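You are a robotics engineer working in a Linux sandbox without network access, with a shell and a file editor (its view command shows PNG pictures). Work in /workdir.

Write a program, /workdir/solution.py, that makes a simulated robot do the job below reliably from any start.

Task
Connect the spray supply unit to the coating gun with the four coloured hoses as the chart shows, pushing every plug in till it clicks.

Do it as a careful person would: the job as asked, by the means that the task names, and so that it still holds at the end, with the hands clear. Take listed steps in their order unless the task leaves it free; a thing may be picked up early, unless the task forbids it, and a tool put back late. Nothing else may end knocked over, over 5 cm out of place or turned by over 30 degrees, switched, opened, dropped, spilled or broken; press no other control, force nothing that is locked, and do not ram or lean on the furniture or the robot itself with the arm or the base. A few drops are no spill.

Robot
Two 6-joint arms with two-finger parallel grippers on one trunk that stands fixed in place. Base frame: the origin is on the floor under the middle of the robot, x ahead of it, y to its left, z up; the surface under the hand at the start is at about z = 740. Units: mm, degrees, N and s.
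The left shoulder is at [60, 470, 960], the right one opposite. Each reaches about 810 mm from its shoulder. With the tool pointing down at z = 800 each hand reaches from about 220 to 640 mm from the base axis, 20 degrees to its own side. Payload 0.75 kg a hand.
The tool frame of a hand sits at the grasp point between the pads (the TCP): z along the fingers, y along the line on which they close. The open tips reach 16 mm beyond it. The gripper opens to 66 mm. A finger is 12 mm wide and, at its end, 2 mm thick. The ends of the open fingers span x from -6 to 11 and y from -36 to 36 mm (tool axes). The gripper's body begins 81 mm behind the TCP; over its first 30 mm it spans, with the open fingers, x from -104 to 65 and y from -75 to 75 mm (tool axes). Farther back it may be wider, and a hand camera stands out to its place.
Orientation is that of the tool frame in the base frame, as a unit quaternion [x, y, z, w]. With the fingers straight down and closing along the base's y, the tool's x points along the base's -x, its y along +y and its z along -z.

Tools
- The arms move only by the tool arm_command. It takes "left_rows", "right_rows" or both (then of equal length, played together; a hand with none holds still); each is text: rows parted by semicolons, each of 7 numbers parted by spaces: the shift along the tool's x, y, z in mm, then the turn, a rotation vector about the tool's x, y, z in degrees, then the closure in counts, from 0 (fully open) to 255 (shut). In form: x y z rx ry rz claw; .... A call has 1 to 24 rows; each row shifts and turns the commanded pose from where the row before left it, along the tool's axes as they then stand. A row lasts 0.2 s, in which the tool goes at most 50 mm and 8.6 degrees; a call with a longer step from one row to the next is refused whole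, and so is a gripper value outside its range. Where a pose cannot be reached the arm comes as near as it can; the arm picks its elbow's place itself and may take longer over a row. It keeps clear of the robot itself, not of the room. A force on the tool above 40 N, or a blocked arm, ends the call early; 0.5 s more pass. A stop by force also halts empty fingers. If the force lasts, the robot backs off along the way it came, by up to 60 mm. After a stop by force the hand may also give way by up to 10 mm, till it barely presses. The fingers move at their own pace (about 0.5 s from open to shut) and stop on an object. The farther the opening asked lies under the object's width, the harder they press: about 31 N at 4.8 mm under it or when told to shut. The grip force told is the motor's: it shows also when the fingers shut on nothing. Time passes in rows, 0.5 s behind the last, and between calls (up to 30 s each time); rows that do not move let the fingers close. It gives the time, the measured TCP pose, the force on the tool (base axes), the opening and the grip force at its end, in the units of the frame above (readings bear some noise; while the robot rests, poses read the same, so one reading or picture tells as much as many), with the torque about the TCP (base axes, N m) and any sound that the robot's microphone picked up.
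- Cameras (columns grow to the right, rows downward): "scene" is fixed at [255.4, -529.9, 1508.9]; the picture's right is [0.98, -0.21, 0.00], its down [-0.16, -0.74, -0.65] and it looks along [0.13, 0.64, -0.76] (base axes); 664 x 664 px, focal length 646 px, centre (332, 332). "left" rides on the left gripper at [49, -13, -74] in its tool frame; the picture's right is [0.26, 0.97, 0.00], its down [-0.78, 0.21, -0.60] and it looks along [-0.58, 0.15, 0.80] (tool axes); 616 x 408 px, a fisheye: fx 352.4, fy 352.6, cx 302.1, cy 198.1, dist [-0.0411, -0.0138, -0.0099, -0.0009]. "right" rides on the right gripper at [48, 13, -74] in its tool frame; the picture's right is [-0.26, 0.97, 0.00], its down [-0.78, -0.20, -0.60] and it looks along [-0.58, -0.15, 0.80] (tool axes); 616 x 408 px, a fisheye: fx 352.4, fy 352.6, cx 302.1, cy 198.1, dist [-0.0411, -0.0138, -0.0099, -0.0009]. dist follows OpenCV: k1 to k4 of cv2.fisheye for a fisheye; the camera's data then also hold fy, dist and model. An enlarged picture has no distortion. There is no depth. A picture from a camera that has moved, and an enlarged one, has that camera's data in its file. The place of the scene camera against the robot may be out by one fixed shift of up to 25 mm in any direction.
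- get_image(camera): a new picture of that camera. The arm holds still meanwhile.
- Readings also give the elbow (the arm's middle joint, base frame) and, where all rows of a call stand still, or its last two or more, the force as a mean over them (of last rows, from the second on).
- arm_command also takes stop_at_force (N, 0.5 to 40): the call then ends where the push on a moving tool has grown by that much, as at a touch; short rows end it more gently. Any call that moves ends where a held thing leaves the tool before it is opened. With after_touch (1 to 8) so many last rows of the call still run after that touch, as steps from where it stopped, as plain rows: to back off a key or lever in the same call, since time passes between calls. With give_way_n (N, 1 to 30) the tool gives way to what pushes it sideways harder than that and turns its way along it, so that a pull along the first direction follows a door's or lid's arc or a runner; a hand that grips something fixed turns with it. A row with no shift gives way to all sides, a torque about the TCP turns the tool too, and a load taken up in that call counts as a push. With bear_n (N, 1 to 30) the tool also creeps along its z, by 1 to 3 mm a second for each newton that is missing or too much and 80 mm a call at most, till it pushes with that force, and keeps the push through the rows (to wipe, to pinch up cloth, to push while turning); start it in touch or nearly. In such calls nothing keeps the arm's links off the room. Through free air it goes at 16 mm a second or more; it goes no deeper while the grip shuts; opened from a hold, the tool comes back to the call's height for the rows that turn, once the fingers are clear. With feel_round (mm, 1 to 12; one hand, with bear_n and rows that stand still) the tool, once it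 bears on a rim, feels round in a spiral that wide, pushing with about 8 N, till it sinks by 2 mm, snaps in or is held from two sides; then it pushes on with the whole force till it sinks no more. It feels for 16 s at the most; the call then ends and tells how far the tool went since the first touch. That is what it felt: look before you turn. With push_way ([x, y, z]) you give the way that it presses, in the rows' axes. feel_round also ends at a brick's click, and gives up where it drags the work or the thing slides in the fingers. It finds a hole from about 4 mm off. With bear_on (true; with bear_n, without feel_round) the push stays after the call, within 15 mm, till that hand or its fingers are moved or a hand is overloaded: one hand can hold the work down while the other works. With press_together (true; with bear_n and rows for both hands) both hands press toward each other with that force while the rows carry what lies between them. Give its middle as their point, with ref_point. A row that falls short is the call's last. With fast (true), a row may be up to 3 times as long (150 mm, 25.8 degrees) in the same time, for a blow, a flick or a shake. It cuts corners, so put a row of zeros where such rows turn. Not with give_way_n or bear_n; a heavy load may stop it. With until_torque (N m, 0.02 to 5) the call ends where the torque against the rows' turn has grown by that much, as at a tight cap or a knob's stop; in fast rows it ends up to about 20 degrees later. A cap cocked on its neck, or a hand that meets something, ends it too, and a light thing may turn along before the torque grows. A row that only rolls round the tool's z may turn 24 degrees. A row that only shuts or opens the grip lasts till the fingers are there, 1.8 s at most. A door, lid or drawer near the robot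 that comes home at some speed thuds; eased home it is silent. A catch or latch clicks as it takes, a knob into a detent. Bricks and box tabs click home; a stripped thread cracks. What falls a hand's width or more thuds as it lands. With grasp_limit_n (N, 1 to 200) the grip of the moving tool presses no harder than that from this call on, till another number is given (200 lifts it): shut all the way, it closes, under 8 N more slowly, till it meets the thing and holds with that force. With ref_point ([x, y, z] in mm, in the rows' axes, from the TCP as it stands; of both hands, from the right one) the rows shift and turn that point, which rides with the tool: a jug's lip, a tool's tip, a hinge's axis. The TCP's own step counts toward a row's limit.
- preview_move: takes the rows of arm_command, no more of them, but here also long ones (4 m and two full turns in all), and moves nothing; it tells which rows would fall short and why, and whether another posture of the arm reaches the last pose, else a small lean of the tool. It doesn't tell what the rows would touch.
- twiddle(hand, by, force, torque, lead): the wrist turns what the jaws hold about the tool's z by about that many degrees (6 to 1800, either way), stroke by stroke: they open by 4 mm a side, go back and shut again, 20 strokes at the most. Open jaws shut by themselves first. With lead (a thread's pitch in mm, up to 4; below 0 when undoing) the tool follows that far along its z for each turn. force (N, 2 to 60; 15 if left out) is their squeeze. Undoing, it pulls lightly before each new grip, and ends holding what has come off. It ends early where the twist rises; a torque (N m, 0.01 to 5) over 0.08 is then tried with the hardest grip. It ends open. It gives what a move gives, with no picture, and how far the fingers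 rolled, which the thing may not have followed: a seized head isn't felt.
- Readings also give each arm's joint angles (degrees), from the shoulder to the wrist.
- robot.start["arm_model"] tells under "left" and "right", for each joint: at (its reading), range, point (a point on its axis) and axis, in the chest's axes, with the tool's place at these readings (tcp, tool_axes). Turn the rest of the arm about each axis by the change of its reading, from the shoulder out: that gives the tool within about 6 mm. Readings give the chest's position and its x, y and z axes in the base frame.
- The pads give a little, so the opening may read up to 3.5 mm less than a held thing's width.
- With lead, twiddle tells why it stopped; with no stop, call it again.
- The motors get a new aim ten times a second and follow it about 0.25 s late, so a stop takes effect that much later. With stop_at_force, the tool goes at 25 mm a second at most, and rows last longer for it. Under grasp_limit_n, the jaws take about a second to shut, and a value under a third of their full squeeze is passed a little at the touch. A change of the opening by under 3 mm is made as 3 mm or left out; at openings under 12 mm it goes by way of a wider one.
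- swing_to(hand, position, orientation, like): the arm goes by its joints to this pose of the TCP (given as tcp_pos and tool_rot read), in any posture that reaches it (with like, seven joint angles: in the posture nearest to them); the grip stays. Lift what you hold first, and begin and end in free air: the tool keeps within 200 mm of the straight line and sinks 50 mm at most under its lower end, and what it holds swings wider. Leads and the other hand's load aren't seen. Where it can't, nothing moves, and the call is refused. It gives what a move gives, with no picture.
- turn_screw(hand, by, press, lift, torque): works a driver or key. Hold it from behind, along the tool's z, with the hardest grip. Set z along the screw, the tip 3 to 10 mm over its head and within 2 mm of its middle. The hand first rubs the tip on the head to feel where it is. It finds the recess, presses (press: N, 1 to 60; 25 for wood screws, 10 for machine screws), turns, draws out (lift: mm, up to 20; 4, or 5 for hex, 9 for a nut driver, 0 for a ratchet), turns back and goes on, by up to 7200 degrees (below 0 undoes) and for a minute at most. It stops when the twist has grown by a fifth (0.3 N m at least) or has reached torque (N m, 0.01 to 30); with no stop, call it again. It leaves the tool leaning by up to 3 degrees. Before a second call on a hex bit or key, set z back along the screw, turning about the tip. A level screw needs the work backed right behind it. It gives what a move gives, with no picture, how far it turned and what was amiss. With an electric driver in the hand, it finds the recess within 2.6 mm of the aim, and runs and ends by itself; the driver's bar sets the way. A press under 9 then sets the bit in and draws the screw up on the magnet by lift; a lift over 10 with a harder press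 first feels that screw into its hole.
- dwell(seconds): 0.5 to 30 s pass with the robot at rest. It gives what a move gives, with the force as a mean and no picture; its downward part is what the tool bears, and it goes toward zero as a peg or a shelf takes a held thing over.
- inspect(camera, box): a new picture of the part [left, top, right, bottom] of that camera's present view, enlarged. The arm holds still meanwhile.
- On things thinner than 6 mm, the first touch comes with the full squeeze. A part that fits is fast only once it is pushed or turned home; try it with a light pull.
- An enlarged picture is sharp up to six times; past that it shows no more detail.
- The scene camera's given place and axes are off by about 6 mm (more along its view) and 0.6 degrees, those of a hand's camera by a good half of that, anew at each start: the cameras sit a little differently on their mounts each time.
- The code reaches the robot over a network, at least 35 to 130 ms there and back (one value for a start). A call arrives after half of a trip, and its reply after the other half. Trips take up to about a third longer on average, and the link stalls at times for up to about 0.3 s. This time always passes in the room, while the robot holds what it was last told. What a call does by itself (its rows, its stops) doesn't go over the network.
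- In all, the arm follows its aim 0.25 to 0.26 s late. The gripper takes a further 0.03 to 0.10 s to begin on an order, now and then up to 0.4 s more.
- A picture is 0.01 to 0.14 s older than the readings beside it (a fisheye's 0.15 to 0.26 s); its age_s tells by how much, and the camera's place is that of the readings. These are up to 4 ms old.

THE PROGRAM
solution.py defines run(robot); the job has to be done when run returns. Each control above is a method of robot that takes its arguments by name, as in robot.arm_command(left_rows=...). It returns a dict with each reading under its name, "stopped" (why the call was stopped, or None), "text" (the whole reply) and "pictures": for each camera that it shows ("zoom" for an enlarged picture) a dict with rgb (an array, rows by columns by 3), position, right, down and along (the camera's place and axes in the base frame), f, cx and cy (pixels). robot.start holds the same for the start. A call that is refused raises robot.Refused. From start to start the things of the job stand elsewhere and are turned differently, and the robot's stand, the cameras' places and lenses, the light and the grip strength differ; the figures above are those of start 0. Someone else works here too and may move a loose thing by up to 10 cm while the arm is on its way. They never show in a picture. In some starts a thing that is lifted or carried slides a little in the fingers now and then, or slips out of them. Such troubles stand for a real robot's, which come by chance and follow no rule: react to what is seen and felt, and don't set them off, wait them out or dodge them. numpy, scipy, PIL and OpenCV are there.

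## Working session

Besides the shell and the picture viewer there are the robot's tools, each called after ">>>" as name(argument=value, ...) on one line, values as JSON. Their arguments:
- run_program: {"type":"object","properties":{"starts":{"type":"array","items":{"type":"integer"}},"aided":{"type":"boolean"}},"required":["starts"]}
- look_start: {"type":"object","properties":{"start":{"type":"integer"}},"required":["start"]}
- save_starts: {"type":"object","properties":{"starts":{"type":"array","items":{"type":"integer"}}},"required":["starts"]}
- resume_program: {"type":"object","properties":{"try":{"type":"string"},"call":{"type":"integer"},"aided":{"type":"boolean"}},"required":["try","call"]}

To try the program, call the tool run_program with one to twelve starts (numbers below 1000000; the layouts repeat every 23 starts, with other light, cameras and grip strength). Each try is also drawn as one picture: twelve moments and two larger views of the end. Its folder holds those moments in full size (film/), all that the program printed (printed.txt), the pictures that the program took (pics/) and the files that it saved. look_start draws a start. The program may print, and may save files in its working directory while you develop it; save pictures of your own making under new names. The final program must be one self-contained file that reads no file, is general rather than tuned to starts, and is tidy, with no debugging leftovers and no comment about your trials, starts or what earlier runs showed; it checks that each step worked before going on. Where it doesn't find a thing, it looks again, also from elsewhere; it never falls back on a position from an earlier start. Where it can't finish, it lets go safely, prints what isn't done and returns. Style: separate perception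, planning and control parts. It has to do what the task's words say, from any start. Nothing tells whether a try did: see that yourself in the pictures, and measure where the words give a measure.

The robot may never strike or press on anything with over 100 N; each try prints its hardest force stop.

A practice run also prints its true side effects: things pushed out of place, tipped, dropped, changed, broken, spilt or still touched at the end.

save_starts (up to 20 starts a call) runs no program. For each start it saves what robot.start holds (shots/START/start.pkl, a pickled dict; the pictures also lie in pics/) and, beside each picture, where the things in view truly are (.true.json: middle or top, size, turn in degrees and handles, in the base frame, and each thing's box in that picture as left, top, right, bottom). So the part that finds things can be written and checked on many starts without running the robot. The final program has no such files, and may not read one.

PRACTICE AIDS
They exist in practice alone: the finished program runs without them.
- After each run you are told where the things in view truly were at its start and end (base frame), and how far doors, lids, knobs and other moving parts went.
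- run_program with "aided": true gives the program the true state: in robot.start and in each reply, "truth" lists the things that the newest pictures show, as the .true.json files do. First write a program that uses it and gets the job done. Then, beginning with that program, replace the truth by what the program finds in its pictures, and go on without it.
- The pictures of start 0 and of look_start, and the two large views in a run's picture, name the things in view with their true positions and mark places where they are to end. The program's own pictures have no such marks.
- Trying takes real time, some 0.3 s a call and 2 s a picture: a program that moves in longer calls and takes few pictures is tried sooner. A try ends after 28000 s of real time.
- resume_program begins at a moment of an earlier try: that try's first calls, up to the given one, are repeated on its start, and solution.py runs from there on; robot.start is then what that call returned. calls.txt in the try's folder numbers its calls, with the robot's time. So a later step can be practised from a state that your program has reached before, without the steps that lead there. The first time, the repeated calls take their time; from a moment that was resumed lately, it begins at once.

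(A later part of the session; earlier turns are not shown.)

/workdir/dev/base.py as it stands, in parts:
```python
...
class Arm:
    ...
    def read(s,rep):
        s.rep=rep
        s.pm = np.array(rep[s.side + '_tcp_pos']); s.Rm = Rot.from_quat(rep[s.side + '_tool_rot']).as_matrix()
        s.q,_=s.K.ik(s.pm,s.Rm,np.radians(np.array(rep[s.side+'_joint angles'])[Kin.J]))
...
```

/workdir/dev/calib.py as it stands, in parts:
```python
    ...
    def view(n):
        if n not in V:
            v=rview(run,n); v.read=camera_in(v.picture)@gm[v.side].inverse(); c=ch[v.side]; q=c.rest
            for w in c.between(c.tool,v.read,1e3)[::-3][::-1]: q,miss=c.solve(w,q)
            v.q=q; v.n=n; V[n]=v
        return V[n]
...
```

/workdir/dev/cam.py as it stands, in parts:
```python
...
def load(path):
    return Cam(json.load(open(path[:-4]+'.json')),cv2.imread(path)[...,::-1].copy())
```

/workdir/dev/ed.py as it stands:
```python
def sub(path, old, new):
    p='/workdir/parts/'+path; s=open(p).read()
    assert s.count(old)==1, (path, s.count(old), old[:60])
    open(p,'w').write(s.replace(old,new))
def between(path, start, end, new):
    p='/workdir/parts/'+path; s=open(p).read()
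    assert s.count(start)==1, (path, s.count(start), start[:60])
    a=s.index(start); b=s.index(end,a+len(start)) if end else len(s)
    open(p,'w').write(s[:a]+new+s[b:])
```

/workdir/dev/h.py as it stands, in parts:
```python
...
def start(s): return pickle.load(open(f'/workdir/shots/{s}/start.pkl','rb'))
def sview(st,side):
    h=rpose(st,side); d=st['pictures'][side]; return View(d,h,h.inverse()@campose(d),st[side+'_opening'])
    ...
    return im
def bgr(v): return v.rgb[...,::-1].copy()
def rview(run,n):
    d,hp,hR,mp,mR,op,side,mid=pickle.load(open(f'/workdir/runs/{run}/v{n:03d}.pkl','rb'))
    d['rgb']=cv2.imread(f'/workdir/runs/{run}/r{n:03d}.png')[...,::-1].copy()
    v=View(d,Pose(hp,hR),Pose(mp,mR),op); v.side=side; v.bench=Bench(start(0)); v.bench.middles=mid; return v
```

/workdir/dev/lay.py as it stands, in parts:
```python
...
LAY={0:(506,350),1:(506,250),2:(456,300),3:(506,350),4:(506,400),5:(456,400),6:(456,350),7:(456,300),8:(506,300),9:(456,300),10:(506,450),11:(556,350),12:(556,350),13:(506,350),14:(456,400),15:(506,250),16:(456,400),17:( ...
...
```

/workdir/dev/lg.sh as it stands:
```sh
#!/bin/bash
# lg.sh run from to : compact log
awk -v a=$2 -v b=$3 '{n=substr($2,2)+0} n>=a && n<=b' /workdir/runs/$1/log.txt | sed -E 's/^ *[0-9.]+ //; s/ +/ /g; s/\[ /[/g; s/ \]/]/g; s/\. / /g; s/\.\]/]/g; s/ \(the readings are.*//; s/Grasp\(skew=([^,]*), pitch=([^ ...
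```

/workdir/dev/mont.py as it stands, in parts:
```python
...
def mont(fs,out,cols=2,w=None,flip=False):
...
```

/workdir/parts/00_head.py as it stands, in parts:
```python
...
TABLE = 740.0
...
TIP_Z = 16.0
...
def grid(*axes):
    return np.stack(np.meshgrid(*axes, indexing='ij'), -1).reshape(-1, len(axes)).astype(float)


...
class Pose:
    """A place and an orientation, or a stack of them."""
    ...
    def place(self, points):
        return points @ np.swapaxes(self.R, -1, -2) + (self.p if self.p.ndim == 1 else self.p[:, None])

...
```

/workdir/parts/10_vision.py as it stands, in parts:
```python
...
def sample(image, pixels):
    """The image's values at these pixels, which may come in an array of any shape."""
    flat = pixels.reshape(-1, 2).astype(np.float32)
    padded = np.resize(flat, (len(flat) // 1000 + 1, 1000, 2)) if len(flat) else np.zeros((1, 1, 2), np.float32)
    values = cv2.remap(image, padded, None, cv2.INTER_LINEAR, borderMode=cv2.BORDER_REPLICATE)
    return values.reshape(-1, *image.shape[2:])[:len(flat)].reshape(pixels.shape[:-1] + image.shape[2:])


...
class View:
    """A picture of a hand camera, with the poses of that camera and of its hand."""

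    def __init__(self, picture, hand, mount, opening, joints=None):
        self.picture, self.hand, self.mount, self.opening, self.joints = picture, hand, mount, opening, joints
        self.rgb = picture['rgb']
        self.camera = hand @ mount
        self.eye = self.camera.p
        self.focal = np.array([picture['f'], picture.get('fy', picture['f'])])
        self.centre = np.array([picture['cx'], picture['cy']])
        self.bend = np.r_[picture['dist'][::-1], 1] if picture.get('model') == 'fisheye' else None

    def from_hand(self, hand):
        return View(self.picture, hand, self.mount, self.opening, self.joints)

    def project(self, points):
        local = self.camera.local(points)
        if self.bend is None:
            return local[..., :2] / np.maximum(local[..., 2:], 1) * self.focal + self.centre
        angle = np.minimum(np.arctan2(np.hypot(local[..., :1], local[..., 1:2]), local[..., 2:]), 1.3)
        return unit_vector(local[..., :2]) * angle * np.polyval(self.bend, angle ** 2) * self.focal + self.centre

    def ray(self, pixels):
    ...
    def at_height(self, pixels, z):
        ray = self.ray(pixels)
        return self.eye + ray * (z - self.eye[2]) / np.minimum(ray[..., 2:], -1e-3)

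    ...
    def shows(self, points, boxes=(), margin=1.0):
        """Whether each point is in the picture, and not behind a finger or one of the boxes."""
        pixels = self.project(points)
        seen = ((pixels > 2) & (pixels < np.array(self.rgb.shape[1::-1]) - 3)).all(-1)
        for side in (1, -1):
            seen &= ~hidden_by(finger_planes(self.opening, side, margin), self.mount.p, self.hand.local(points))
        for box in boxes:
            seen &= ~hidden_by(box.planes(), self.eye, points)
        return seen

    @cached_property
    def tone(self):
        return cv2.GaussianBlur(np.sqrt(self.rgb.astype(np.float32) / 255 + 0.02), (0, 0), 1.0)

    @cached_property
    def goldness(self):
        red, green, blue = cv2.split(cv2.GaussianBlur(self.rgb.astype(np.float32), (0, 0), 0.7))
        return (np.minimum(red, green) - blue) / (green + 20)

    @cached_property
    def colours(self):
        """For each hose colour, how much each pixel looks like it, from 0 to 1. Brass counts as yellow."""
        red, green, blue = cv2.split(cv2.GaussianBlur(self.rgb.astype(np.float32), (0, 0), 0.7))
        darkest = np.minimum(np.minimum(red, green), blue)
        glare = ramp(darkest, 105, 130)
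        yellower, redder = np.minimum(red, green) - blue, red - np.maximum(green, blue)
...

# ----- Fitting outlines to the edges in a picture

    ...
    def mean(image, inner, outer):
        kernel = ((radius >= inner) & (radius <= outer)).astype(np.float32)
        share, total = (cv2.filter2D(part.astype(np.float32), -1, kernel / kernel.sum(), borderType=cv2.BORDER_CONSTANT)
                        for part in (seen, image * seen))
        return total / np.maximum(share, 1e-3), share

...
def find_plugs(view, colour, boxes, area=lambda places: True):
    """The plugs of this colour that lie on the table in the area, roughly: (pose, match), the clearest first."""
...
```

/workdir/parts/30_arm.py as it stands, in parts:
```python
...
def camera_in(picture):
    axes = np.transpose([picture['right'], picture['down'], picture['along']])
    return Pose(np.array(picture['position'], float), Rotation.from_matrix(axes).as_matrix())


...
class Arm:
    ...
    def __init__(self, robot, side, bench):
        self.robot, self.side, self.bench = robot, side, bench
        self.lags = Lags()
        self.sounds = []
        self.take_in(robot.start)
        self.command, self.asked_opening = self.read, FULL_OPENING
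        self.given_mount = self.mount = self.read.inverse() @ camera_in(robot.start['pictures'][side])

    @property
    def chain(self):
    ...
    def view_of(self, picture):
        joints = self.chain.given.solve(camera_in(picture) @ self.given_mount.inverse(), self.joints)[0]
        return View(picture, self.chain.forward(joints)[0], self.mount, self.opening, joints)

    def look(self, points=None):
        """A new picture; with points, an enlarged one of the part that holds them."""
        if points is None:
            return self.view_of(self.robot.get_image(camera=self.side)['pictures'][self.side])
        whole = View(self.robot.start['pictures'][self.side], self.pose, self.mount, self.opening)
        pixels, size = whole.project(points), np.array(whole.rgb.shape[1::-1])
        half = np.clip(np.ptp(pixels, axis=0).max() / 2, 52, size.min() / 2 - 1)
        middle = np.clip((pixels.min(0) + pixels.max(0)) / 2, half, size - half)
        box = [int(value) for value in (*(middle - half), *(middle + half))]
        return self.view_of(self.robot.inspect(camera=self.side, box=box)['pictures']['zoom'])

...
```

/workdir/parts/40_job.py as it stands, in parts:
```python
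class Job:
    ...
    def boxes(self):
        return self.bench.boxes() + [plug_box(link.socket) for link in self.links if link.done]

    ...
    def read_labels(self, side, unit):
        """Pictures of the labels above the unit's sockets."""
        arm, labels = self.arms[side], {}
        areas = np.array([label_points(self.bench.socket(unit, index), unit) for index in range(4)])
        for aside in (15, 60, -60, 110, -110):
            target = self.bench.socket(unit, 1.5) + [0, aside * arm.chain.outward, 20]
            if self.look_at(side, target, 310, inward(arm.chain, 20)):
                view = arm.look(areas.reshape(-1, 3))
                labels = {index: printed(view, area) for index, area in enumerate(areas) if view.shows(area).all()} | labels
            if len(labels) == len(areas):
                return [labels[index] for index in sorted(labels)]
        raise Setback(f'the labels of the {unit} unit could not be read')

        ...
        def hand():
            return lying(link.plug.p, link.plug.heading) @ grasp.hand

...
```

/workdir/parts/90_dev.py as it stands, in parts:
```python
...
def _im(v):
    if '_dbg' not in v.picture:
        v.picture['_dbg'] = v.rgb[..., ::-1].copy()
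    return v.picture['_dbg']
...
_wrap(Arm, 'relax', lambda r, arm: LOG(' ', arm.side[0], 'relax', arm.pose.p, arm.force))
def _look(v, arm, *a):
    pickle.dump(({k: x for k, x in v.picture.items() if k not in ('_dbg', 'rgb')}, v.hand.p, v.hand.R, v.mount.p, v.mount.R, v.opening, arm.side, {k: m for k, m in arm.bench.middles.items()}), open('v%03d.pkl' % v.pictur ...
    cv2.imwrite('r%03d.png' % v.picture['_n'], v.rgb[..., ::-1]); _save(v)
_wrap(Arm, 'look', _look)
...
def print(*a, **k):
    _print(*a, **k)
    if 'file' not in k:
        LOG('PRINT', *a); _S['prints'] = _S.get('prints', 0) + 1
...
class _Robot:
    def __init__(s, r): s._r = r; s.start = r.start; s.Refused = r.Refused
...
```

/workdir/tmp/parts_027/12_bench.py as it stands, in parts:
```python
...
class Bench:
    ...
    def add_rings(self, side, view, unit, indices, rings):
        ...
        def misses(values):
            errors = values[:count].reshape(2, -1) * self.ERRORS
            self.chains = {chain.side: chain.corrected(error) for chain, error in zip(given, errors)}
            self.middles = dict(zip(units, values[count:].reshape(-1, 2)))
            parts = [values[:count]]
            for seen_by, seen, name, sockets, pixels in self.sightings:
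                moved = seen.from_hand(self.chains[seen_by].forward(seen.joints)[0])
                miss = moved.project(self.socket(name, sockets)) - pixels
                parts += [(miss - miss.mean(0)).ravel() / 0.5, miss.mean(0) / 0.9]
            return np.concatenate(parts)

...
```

View /workdir/tmp/m.png

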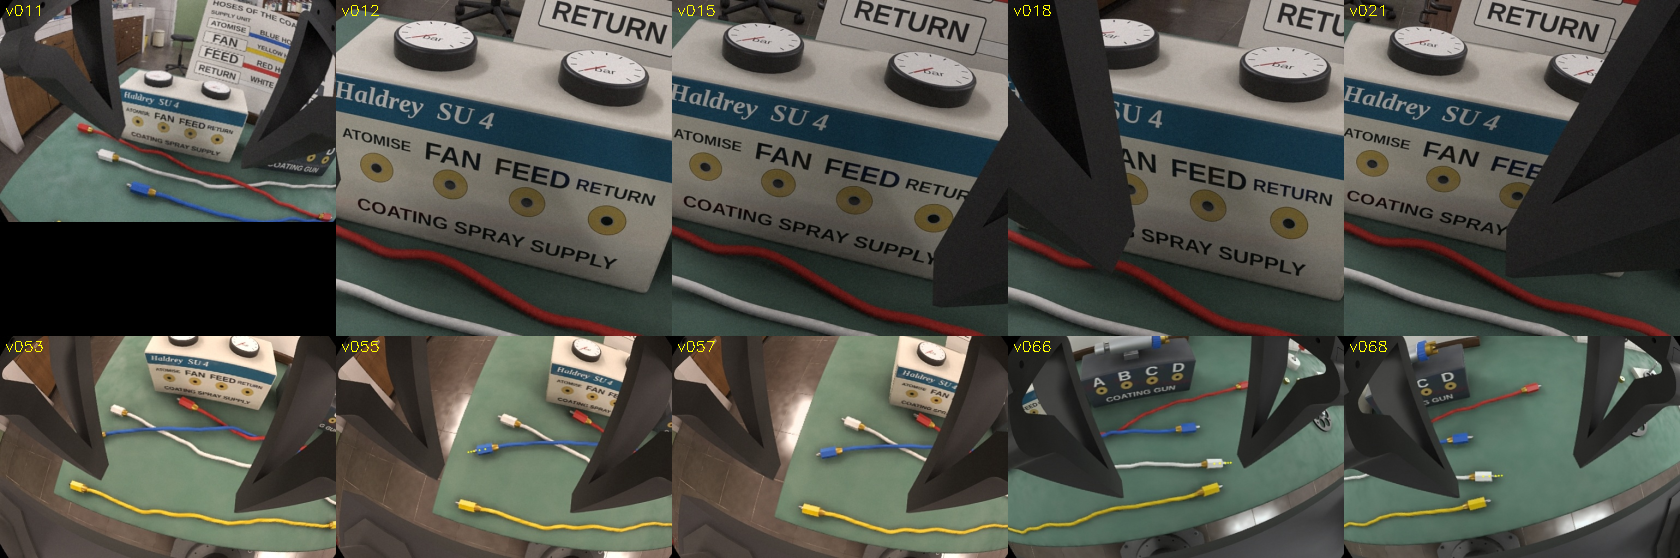

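```bash
cd /workdir; for s in 69 72 73 75 76 79 82 84 86 88 90; do echo "$s $(grep ' bench ' runs/031_start$s/log.txt | tail -1 | sed -E 's/.*bench //; s/array//g; s/ +/ /g') $(grep ' mount ' runs/031_start$s/log.txt | tail -1| cut -c12-)"; done; W=150 dev/lg.sh 031_start88 17 43 | grep -E 'bench|row|mount|fields|column|move' | cut -c1-150; cd dev;  python3 - <<'E'
from lay import *
v=rview('031_start88',55)
p=v.project(np.array([398,356,752.]))
print(v.rgb[int(p[1])-3:int(p[1])+4:2,int(p[0])-3:int(p[0])+4:2].reshape(-1,3).tolist())
print(v.colours['white'][int(p[1])-6:int(p[1])+7:3,int(p[0])-6:int(p[0])+7:3])
ims=[]
for r,n in (('031_start88',55),('031_start88',66),('031_start84',54),('031_start69',51)):
    v=rview(r,n); ims+=[bgr(v)[::-1,::-1].copy(),cv2.cvtColor((255*v.colours['white']).astype(np.uint8),cv2.COLOR_GRAY2BGR)[::-1,::-1].copy()]
mont(ims,'../tmp/m.png',4,420)
E
```

```text
69 {'supply': ([504.1, 243.3]), 'gun': ([500.7, 1.1])} right [0 1 2 3] off [ 0.2 -0.1 0.2 -0.6 1.7 -2.8] [-0.2 0.3 0.1]  mount [ 49.9  11.3 -73.2]
72 {'supply': ([502.2, 242.5]), 'gun': ([503.7, -4.9])} right [0 1 2 3] off [ 0.5 -0.1 0.2 -2.8 1.4 1.5] [-0.1 -0.2 -0.4]  mount [ 45.5   9.8 -73.8]
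73 {'supply': ([505.5, 299.1]), 'gun': ([511.7, 52.6])} right [0 1 2 3] off [-1.1 -0. -0.3 2.9 -0.7 -1. ] [-0.4 0.3 0.2]  mount [ 46.1  14.2 -71.6]
75 {'supply': ([465.2, 236.8]), 'gun': ([465.5, -1.7])} right [0 1 2 3] off [-0.4 0.1 -0.2 0.5 -1.5 3. ] [-0.5 -0.1 -0.1]  mount [ 45.4  12.  -71.9]
76 {'supply': ([459.3, 200.4]), 'gun': ([457.3, -49.7])} right [0 1 2 3] off [-0.3 -0.2 0.2 0.4 0.1 1.4] [-0.3 0.5 0.1]  mount [ 45.3  14.9 -75.5]
79 {'supply': ([510.6, 348.8]), 'gun': ([507.3, 102.3])} right [0 1 2 3] off [-0.5 -0.2 -0.1 1.8 0.4 0.3] [-0.1 0.3 0.3]  mount [ 48.7  11.8 -71. ]
82 {'supply': ([507.8, 246.5]), 'gun': ([510.3, -0.7])} right [0 1 2 3] off [-0.9 -0. 0.1 1.7 -0.5 3.6] [-0.2 0.3 0. ]  mount [ 46.3  13.8 -74.7]
84 {'supply': ([506.8, 148.1]), 'gun': ([504.7, -97. ])} right [0 1 2 3] off [-0.6 -0.3 0.2 2.2 0.6 -0.2] [-0.4 0.7 -0.1]  mount [ 47.5  11.7 -75.1]
86 {'supply': ([509.5, 146.5]), 'gun': ([505.1, -98.7])} right [0 1 2 3] off [-0.4 -0.1 -0. 1.5 0.6 0. ] [0.2 0.3 0.2]  mount [ 51.   17.3 -74.1]
88 {'supply': ([456.3, 198.2]), 'gun': ([471.6, -48.2])} right [0 1 2 3] off [-0.5 0. -0.3 1.6 -3.9 0.6] [ 0. -0. -0.5]  mount [ 49.8  15.4 -71.3]
90 {'supply': ([507.8, 196.6]), 'gun': ([517.5, -51.3])} right [0 1 2 3] off [ 0.7 0.1 0. -2.3 -2.9 0.5] [-0.8 0.1 -0.1]  mount [ 44.9  12.7 -70.3]
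#17 l move [270 500 990] [0 -0 0] err [3.3 -0.3 5] [-0.9 -0.8 -0] F [2.2 -1.4 4.9] open 65.9
#18 r move [408 12.4 1034.2] [30 36 0] err [-6.2 3.1 -3.3] [0 0.2 -0.3] F [-9.8 -19.9 -6.6] open 65.9
#19 fields [('red', array([655.5, 78.2, 881]))]
#20 r move [270 -500 990] [0 -0 0] err [1.3 2.3 -1.8] [1.4 0.2 0.3] F [1.4 1.3 4.1] open 65.9
#21 l move [326.7 69.5 1066.8] [0 24 0] err [-1.6 -0.6 -1.1] [0.3 -0.3 0.1] F [-7.1 18.3 -9.8] open 65.9
#22 fields [('blue', array([692 , 112.4, 961.1])), ('yellow', array([678.6, 116.7, 922]))]
#23 l move [437.7 24.2 1017.6] [0 36 0] err [-0.3 -2.7 -1.2] [-0.1 -0 -0.1] F [-4 3.9 1.2] open 65.9
#24 fields [('blue', array([691.4, 109.4, 958.7])), ('yellow', array([678.4, 111.4, 920.8]))]
#25 l move [270 500 990] [0 -0 0] err [0.5 0.7 2.3] [-0.5 -1 -0.2] F [11.4 0.2 3.2] open 65.9
#26 r move [333.2 26.8 1050.7] [15 36 0] err [-5.9 4.1 -0.9] [0.5 0.5 -0.3] F [-4.7 -19.8 -6.8] open 65.9
#27 fields [('blue', array([679.3, 79.6, 964])), ('yellow', array([666.3, 77.8, 926.2])), ('red', array([653 , 74.9, 887.7]))]
#28 column {'blue': 0, 'yellow': 1, 'red': 2, 'white': 3} [0.87, 0.47, 0.58, 0.58, 0.38, 0.96, 0.43, 0.4, 0.49, 0.52, 0.87, 0.43]
#28 mount [49.7 15.3 -71.2]
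#28 row gun [453.2 -7.8 455.4 -52.9 457.7 -98.3 460.7 -145.4]
#29 r move [310.4 -38.7 992] [0 -0 0] err [-3.1 2 -1.3] [-0.5 0.2 0.1] F [1.4 4.4 -5.5] open 65.9
#30 mount [49.8 15.4 -71.3]
#30 row gun [456.2 -5.5 459.5 -50.2 463 -96.5 466.6 -143.1]
#30 bench {'supply': array([456.3, 198.2]), 'gun': array([457.4, -57.9])} right range(0, 4) off [-0.3 -0.3 -0.6 2.3 -1.6 1.5] [0 0 -0]
#31 r move [347.4 -40 850.8] [0 25 0] err [-0.7 -1.4 -1.3] [-0.2 -0 0] F [1 1.1 4.8] open 65.9
#32 bench {'supply': array([456.3, 198.2]), 'gun': array([471.7, -47.7])} right [0 1 2 3] off [-0.5 0 -0.2 1.5 -4 0.6] [0.2 0.1 -0.5]
#33 r move [398.6 -130.6 894.5] [60 10 0] err [1.1 2.8 1] [1 0.2 -0.3] F [-8.4 -7.7 -1.1] open 65.9
#34 bench {'supply': array([456.3, 198.2]), 'gun': array([471.3, -48.2])} right [0 1 2 3] off [-0.5 0 -0.2 1.6 -3.9 0.6] [-0.1 0 -0.6]
#35 r move [368.4 -7.9 894.5] [-10 10 0] err [0.8 -0.2 1.2] [0 -0.4 0.3] F [-11.5 -22.5 -3.4] open 65.9
#36 bench {'supply': array([456.3, 198.2]), 'gun': array([471.6, -48.2])} right [0 1 2 3] off [-0.5 0 -0.3 1.6 -3.9 0.6] [0 -0 -0.5]
#37 r move [289.7 -30.5 933] [0 20 0] err [-1.7 -1.3 -3.4] [-0.8 -0.2 -0.3] F [8.3 19.6 -0.5] open 65.9
#40 r move [393.6 -1.6 996.1] [0 36 0] err [-0.4 0.5 -0.6] [-0.3 0.3 -0.3] F [-8 -15.3 -3] open 65.9
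#41 fields [('blue', array([702.9, -157.5, 955.4])), ('yellow', array([690 , -159.4, 917.9])), ('red', array([676.2, -161.9, 877.8]))]
#42 column {'blue': 2, 'yellow': 0, 'red': 3, 'white': 1} [0.39, 0.72, 0.97, 0.76, 0.96, 0.6, 0.49, 0.48, 0.5, 0.8, 0.76, 0.97]
#43 r move [272.5 -187.4 967.3] [0 -18 0] err [1 -0.2 2.7] [0.7 -0.7 -0.3] F [10.7 11.9 0.4] open 65.9
[[233, 211, 195], [234, 212, 194], [235, 212, 196], [237, 214, 198], [252, 235, 218], [238, 219, 202], [231, 210, 192], [233, 211, 194], [255, 247, 233], [255, 244, 229], [255, 243, 227], [238, 220, 204], [253, 243, 230], [255, 245, 230], [255, 249, 231], [255, 245, 226]]
[[0.42 0.51 0.51 0.59 0.69]
 [0.95 0.56 0.5  0.46 0.47]
 [1.   1.   1.   0.62 0.5 ]
 [1.   1.   1.   1.   1.  ]
 [0.   0.   1.   1.   1.  ]]
```

View /workdir/tmp/m.png

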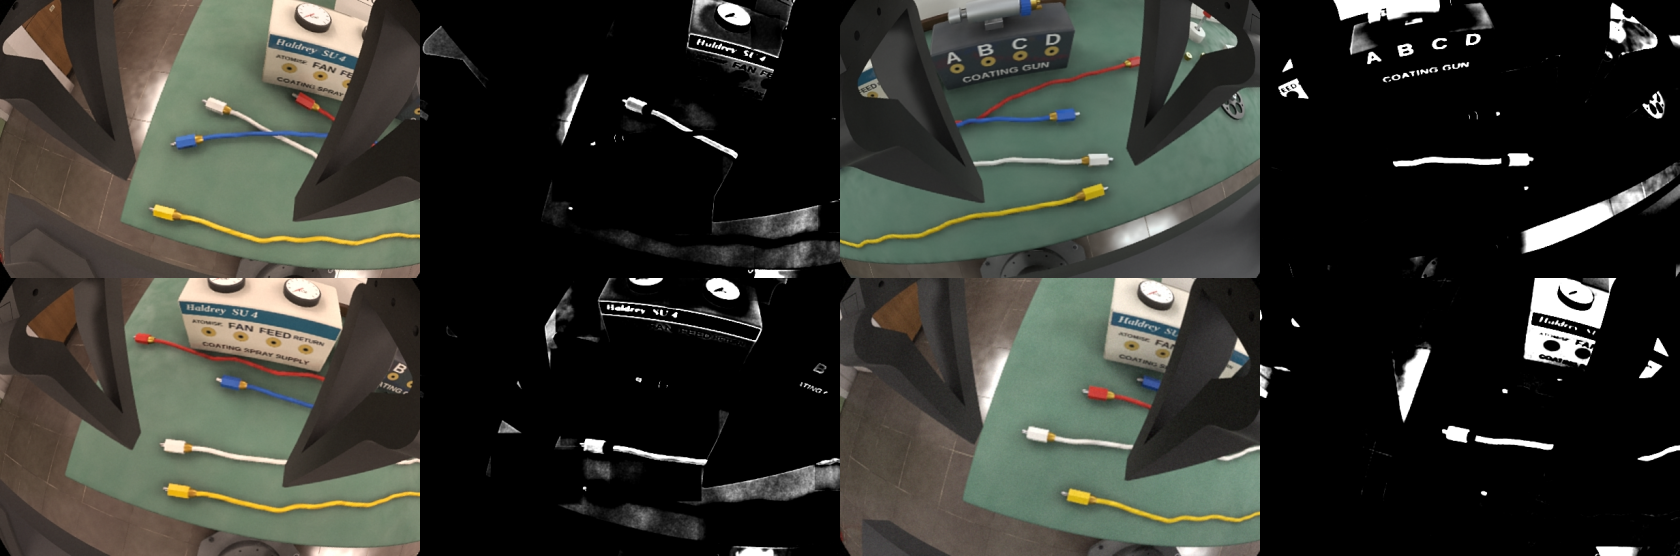

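```bash
cd /workdir/dev; cat > wb.py <<'E'
from lay import *
rows=[]
for r in sorted(glob.glob('../runs/031_*')+glob.glob('../runs/027_*')+glob.glob('../runs/023_*')):
    run=r.split('/')[-1]; s=int(run.split('start')[1]); X,Y=LAY[s%23]; got={}
    for f in sorted(glob.glob(r+'/v*.pkl'))[:60]:
        n=int(f[-7:-4]); v=rview(run,n)
        if len(v.bench.middles)<2 or v.bend is None or v.camera.R[2,2]>-.85 or v.side in got: continue
        found=find_plugs(v,'white',v.bench.boxes()) or [(Pose(np.array(o['centre'],float)),0) for o in v.picture.get('_truth') or [] if o['name']=='white hose plug' and v.shows(np.array([o['centre']]),margin=6).all()]
        if not found: continue
        im=v.rgb.astype(np.float32)
        w=sample(im,v.project(found[0][0].p+grid([-2,0,2],[-6,-3,0,3,6],[5]))); w=w[w.max(1)<250]
        if len(w)<3: continue
        w=np.median(w,0)
        pts=np.array([X-130,v.at_height(v.centre,TABLE)[1],TABLE])+grid(np.arange(-100,100,5),np.arange(-100,100,5),[0]); t=np.median(sample(im,v.project(pts[v.shows(pts)])),0)
        fp=np.array([[4,sd*(35+.25*h),TIP_Z-h] for sd in(1,-1) for h in range(5,45)],float); fg=sample(cv2.blur(im,(7,7)),v.project(v.hand.place(fp))).mean(0)
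        got[v.side]=1; rows.append([s,v.side=='right',*np.log([w[0]/w[1],w[2]/w[1],t[0]/t[1],t[2]/t[1],fg[0]/fg[1],fg[2]/fg[1]]),w[1],t[1]])
R=np.array(rows,float); np.save('../tmp/wb.npy',R); print(len(R))
print('mean',R.mean(0)); print('std',R.std(0)); print('min',R.min(0)); print('max',R.max(0))
for nm,k in (('table',4),('finger',6)):
    for c in (0,1):
        p=np.polyfit(R[:,k+c],R[:,2+c],1); print(nm,'rb'[c],p,np.std(R[:,2+c]-np.polyval(p,R[:,k+c])).round(3), np.corrcoef(R[:,k+c],R[:,2+c])[0,1].round(2))
E
time python3 wb.py
```

```text
56
mean [ 51.88   0.39   0.02  -0.02  -0.24  -0.12   0.    -0.03 221.85 127.75]
std [27.54  0.49  0.03  0.03  0.03  0.04  0.04  0.04 18.61 12.61]
min [  0.     0.    -0.04  -0.09  -0.31  -0.2   -0.08  -0.13 138.75 102.48]
max [ 90.     1.     0.09   0.05  -0.15  -0.04   0.11   0.06 248.19 174.06]
table r [0.7  0.18] 0.009 0.93
table b [0.65 0.06] 0.013 0.87
finger r [0.63 0.01] 0.01 0.93
finger b [0.6 0. ] 0.012 0.89
real	0m37.576s
user	0m35.399s
sys	0m1.792s
```

```bash
cd /workdir/dev; python3 - <<'E'
from ed import *
V='10_vision.py'
between(V,'    def __init__(self, picture, hand, mount','        self.camera = hand','''    def __init__(self, picture, hand, mount, opening, joints=None, cast=1.0):
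        self.picture, self.hand, self.mount, self.opening = picture, hand, mount, opening
        self.joints, self.cast = joints, cast
        self.size = np.array(picture['rgb'].shape[1::-1])
''')
sub(V,"self.opening, self.joints)\n","self.opening, self.joints, self.cast)\n")
sub(V,"np.array(self.rgb.shape[1::-1]) - 3","self.size - 3")
sub(V,'''    @cached_property
    def tone(self):
        return cv2.GaussianBlur(np.sqrt(self.rgb.astype(np.float32) / 255 + 0.02), (0, 0), 1.0)
''','''    @cached_property
    def rgb(self):
        return cv2.GaussianBlur((self.picture['rgb'] / self.cast).astype(np.float32), (0, 0), 0.7)

    @cached_property
    def tone(self):
        return cv2.GaussianBlur(np.sqrt(self.picture['rgb'].astype(np.float32) / 255 + 0.02), (0, 0), 1.0)
''')
s=open('../parts/'+V).read().replace("cv2.split(cv2.GaussianBlur(self.rgb.astype(np.float32), (0, 0), 0.7))","cv2.split(self.rgb)"); open('../parts/'+V,'w').write(s)
sub(V,'''# ----- Fitting outlines''','''def colour_cast(view):
    """The camera's gain in each colour against green, from the grey of the fingers."""
    pixels = grid(*(np.arange(10, side - 10, 4) for side in view.size))
    grey = sample(view.rgb, pixels[~view.shows(view.eye + 300 * view.ray(pixels), margin=-3)]) + 1
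    return np.median(grey / grey[:, 1:2], axis=0) ** 0.8


# ----- Fitting outlines''')
A='30_arm.py'
sub(A,"camera_in(robot.start['pictures'][side])\n","camera_in(robot.start['pictures'][side])\n        self.cast = colour_cast(View(robot.start['pictures'][side], self.read, self.mount, self.opening))\n")
sub(A,"self.mount, self.opening, joints)","self.mount, self.opening, joints, self.cast)")
between(A,"        pixels, size = whole.project","        box = [","""        pixels = whole.project(points)
        half = np.clip(np.ptp(pixels, axis=0).max() / 2 + 4, 52, whole.size.min() / 2 - 1)
        middle = np.clip((pixels.min(0) + pixels.max(0)) / 2, half, whole.size - half)
""")
sub('40_job.py',"if view.shows(area).all()} | labels","if view.shows(area).mean() > 0.98} | labels")
sub('12_bench.py',"            parts = [values[:count]]\n","            parts = [values[:count], np.diff(values[count::2]) / 2]  # the units stand side by side\n")
D='90_dev.py'
sub(D,"v.rgb[..., ::-1].copy()","v.picture['rgb'][..., ::-1].copy()")
sub(D,"v.picture['_n'], v.rgb[..., ::-1])","v.picture['_n'], v.picture['rgb'][..., ::-1])")
sub(D,"def _look(v, arm, *a):\n","def _look(v, arm, *a):\n    v.picture['_cast'] = v.cast\n")
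s=open('h.py').read().replace("def bgr(v): return v.rgb[...,::-1].copy()","def bgr(v): return v.picture['rgb'][...,::-1].copy()").replace("v.side=side;","v.side=side; v.cast=d['_cast'] if '_cast' in d else rcast(run,side);")
s+='''import functools
@functools.cache
def rcast(run,side): return colour_cast(sview(pickle.load(open(f'/workdir/runs/{run}/start.pkl','rb')),side))
'''
open('h.py','w').write(s)
E
grep -n "\.rgb" ../parts/[0-8]*.py; python3 - <<'E'
from lay import *
import os
R=np.load('../tmp/wb.npy'); C=[]
for s,right,*w in R:
    run=glob.glob(f'../runs/0[23][137]_start{int(s)}')[-1].split('/')[-1]
    C.append(np.log(rcast(run,'right' if right else 'left'))[[0,2]])
C=np.array(C)
for c in (0,1):
    p=np.polyfit(C[:,c],R[:,2+c],1); print(p,C[:,c].mean().round(3),np.std(R[:,2+c]).round(3),np.std(R[:,2+c]-C[:,c]).round(3),np.mean(R[:,2+c]-C[:,c]).round(3))
ims=[]
for n in (55,22,24):
    v=rview('031_start88',n); print(v.cast); c=v.colours
    ims+=[v.rgb.clip(0,255).astype(np.uint8)[::-1,::-1,::-1].copy(),(255*np.clip(np.dstack([c['blue'],c['yellow'],c['red']+c['yellow']])+c['white'][...,None],0,1)).astype(np.uint8)[::-1,::-1].copy()]
mont(ims,'../tmp/m.png',4,420)
v=rview('031_start88',55); print(find_plugs(v,'white',v.bench.boxes()))
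E
```

```text
../parts/10_vision.py:96:        red, green, blue = cv2.split(self.rgb)
../parts/10_vision.py:102:        red, green, blue = cv2.split(self.rgb)
../parts/10_vision.py:123:    grey = sample(view.rgb, pixels[~view.shows(view.eye + 300 * view.ray(pixels), margin=-3)]) + 1
[ 0.9  -0.01] 0.026 0.026 0.007 -0.01
[ 0.85 -0.  ] -0.015 0.027 0.012 -0.002
[1.11 1.   0.92]
[1.11 1.   0.92]
[1.11 1.   0.92]
[(Pose(p=array([396.07, 358.35, 748.44]), R=array([[ 0.21, -0.98, -0.  ],
       [ 0.98,  0.21, -0.  ],
       [ 0.  ,  0.  ,  1.  ]])), np.float64(0.9354041697891164))]
```

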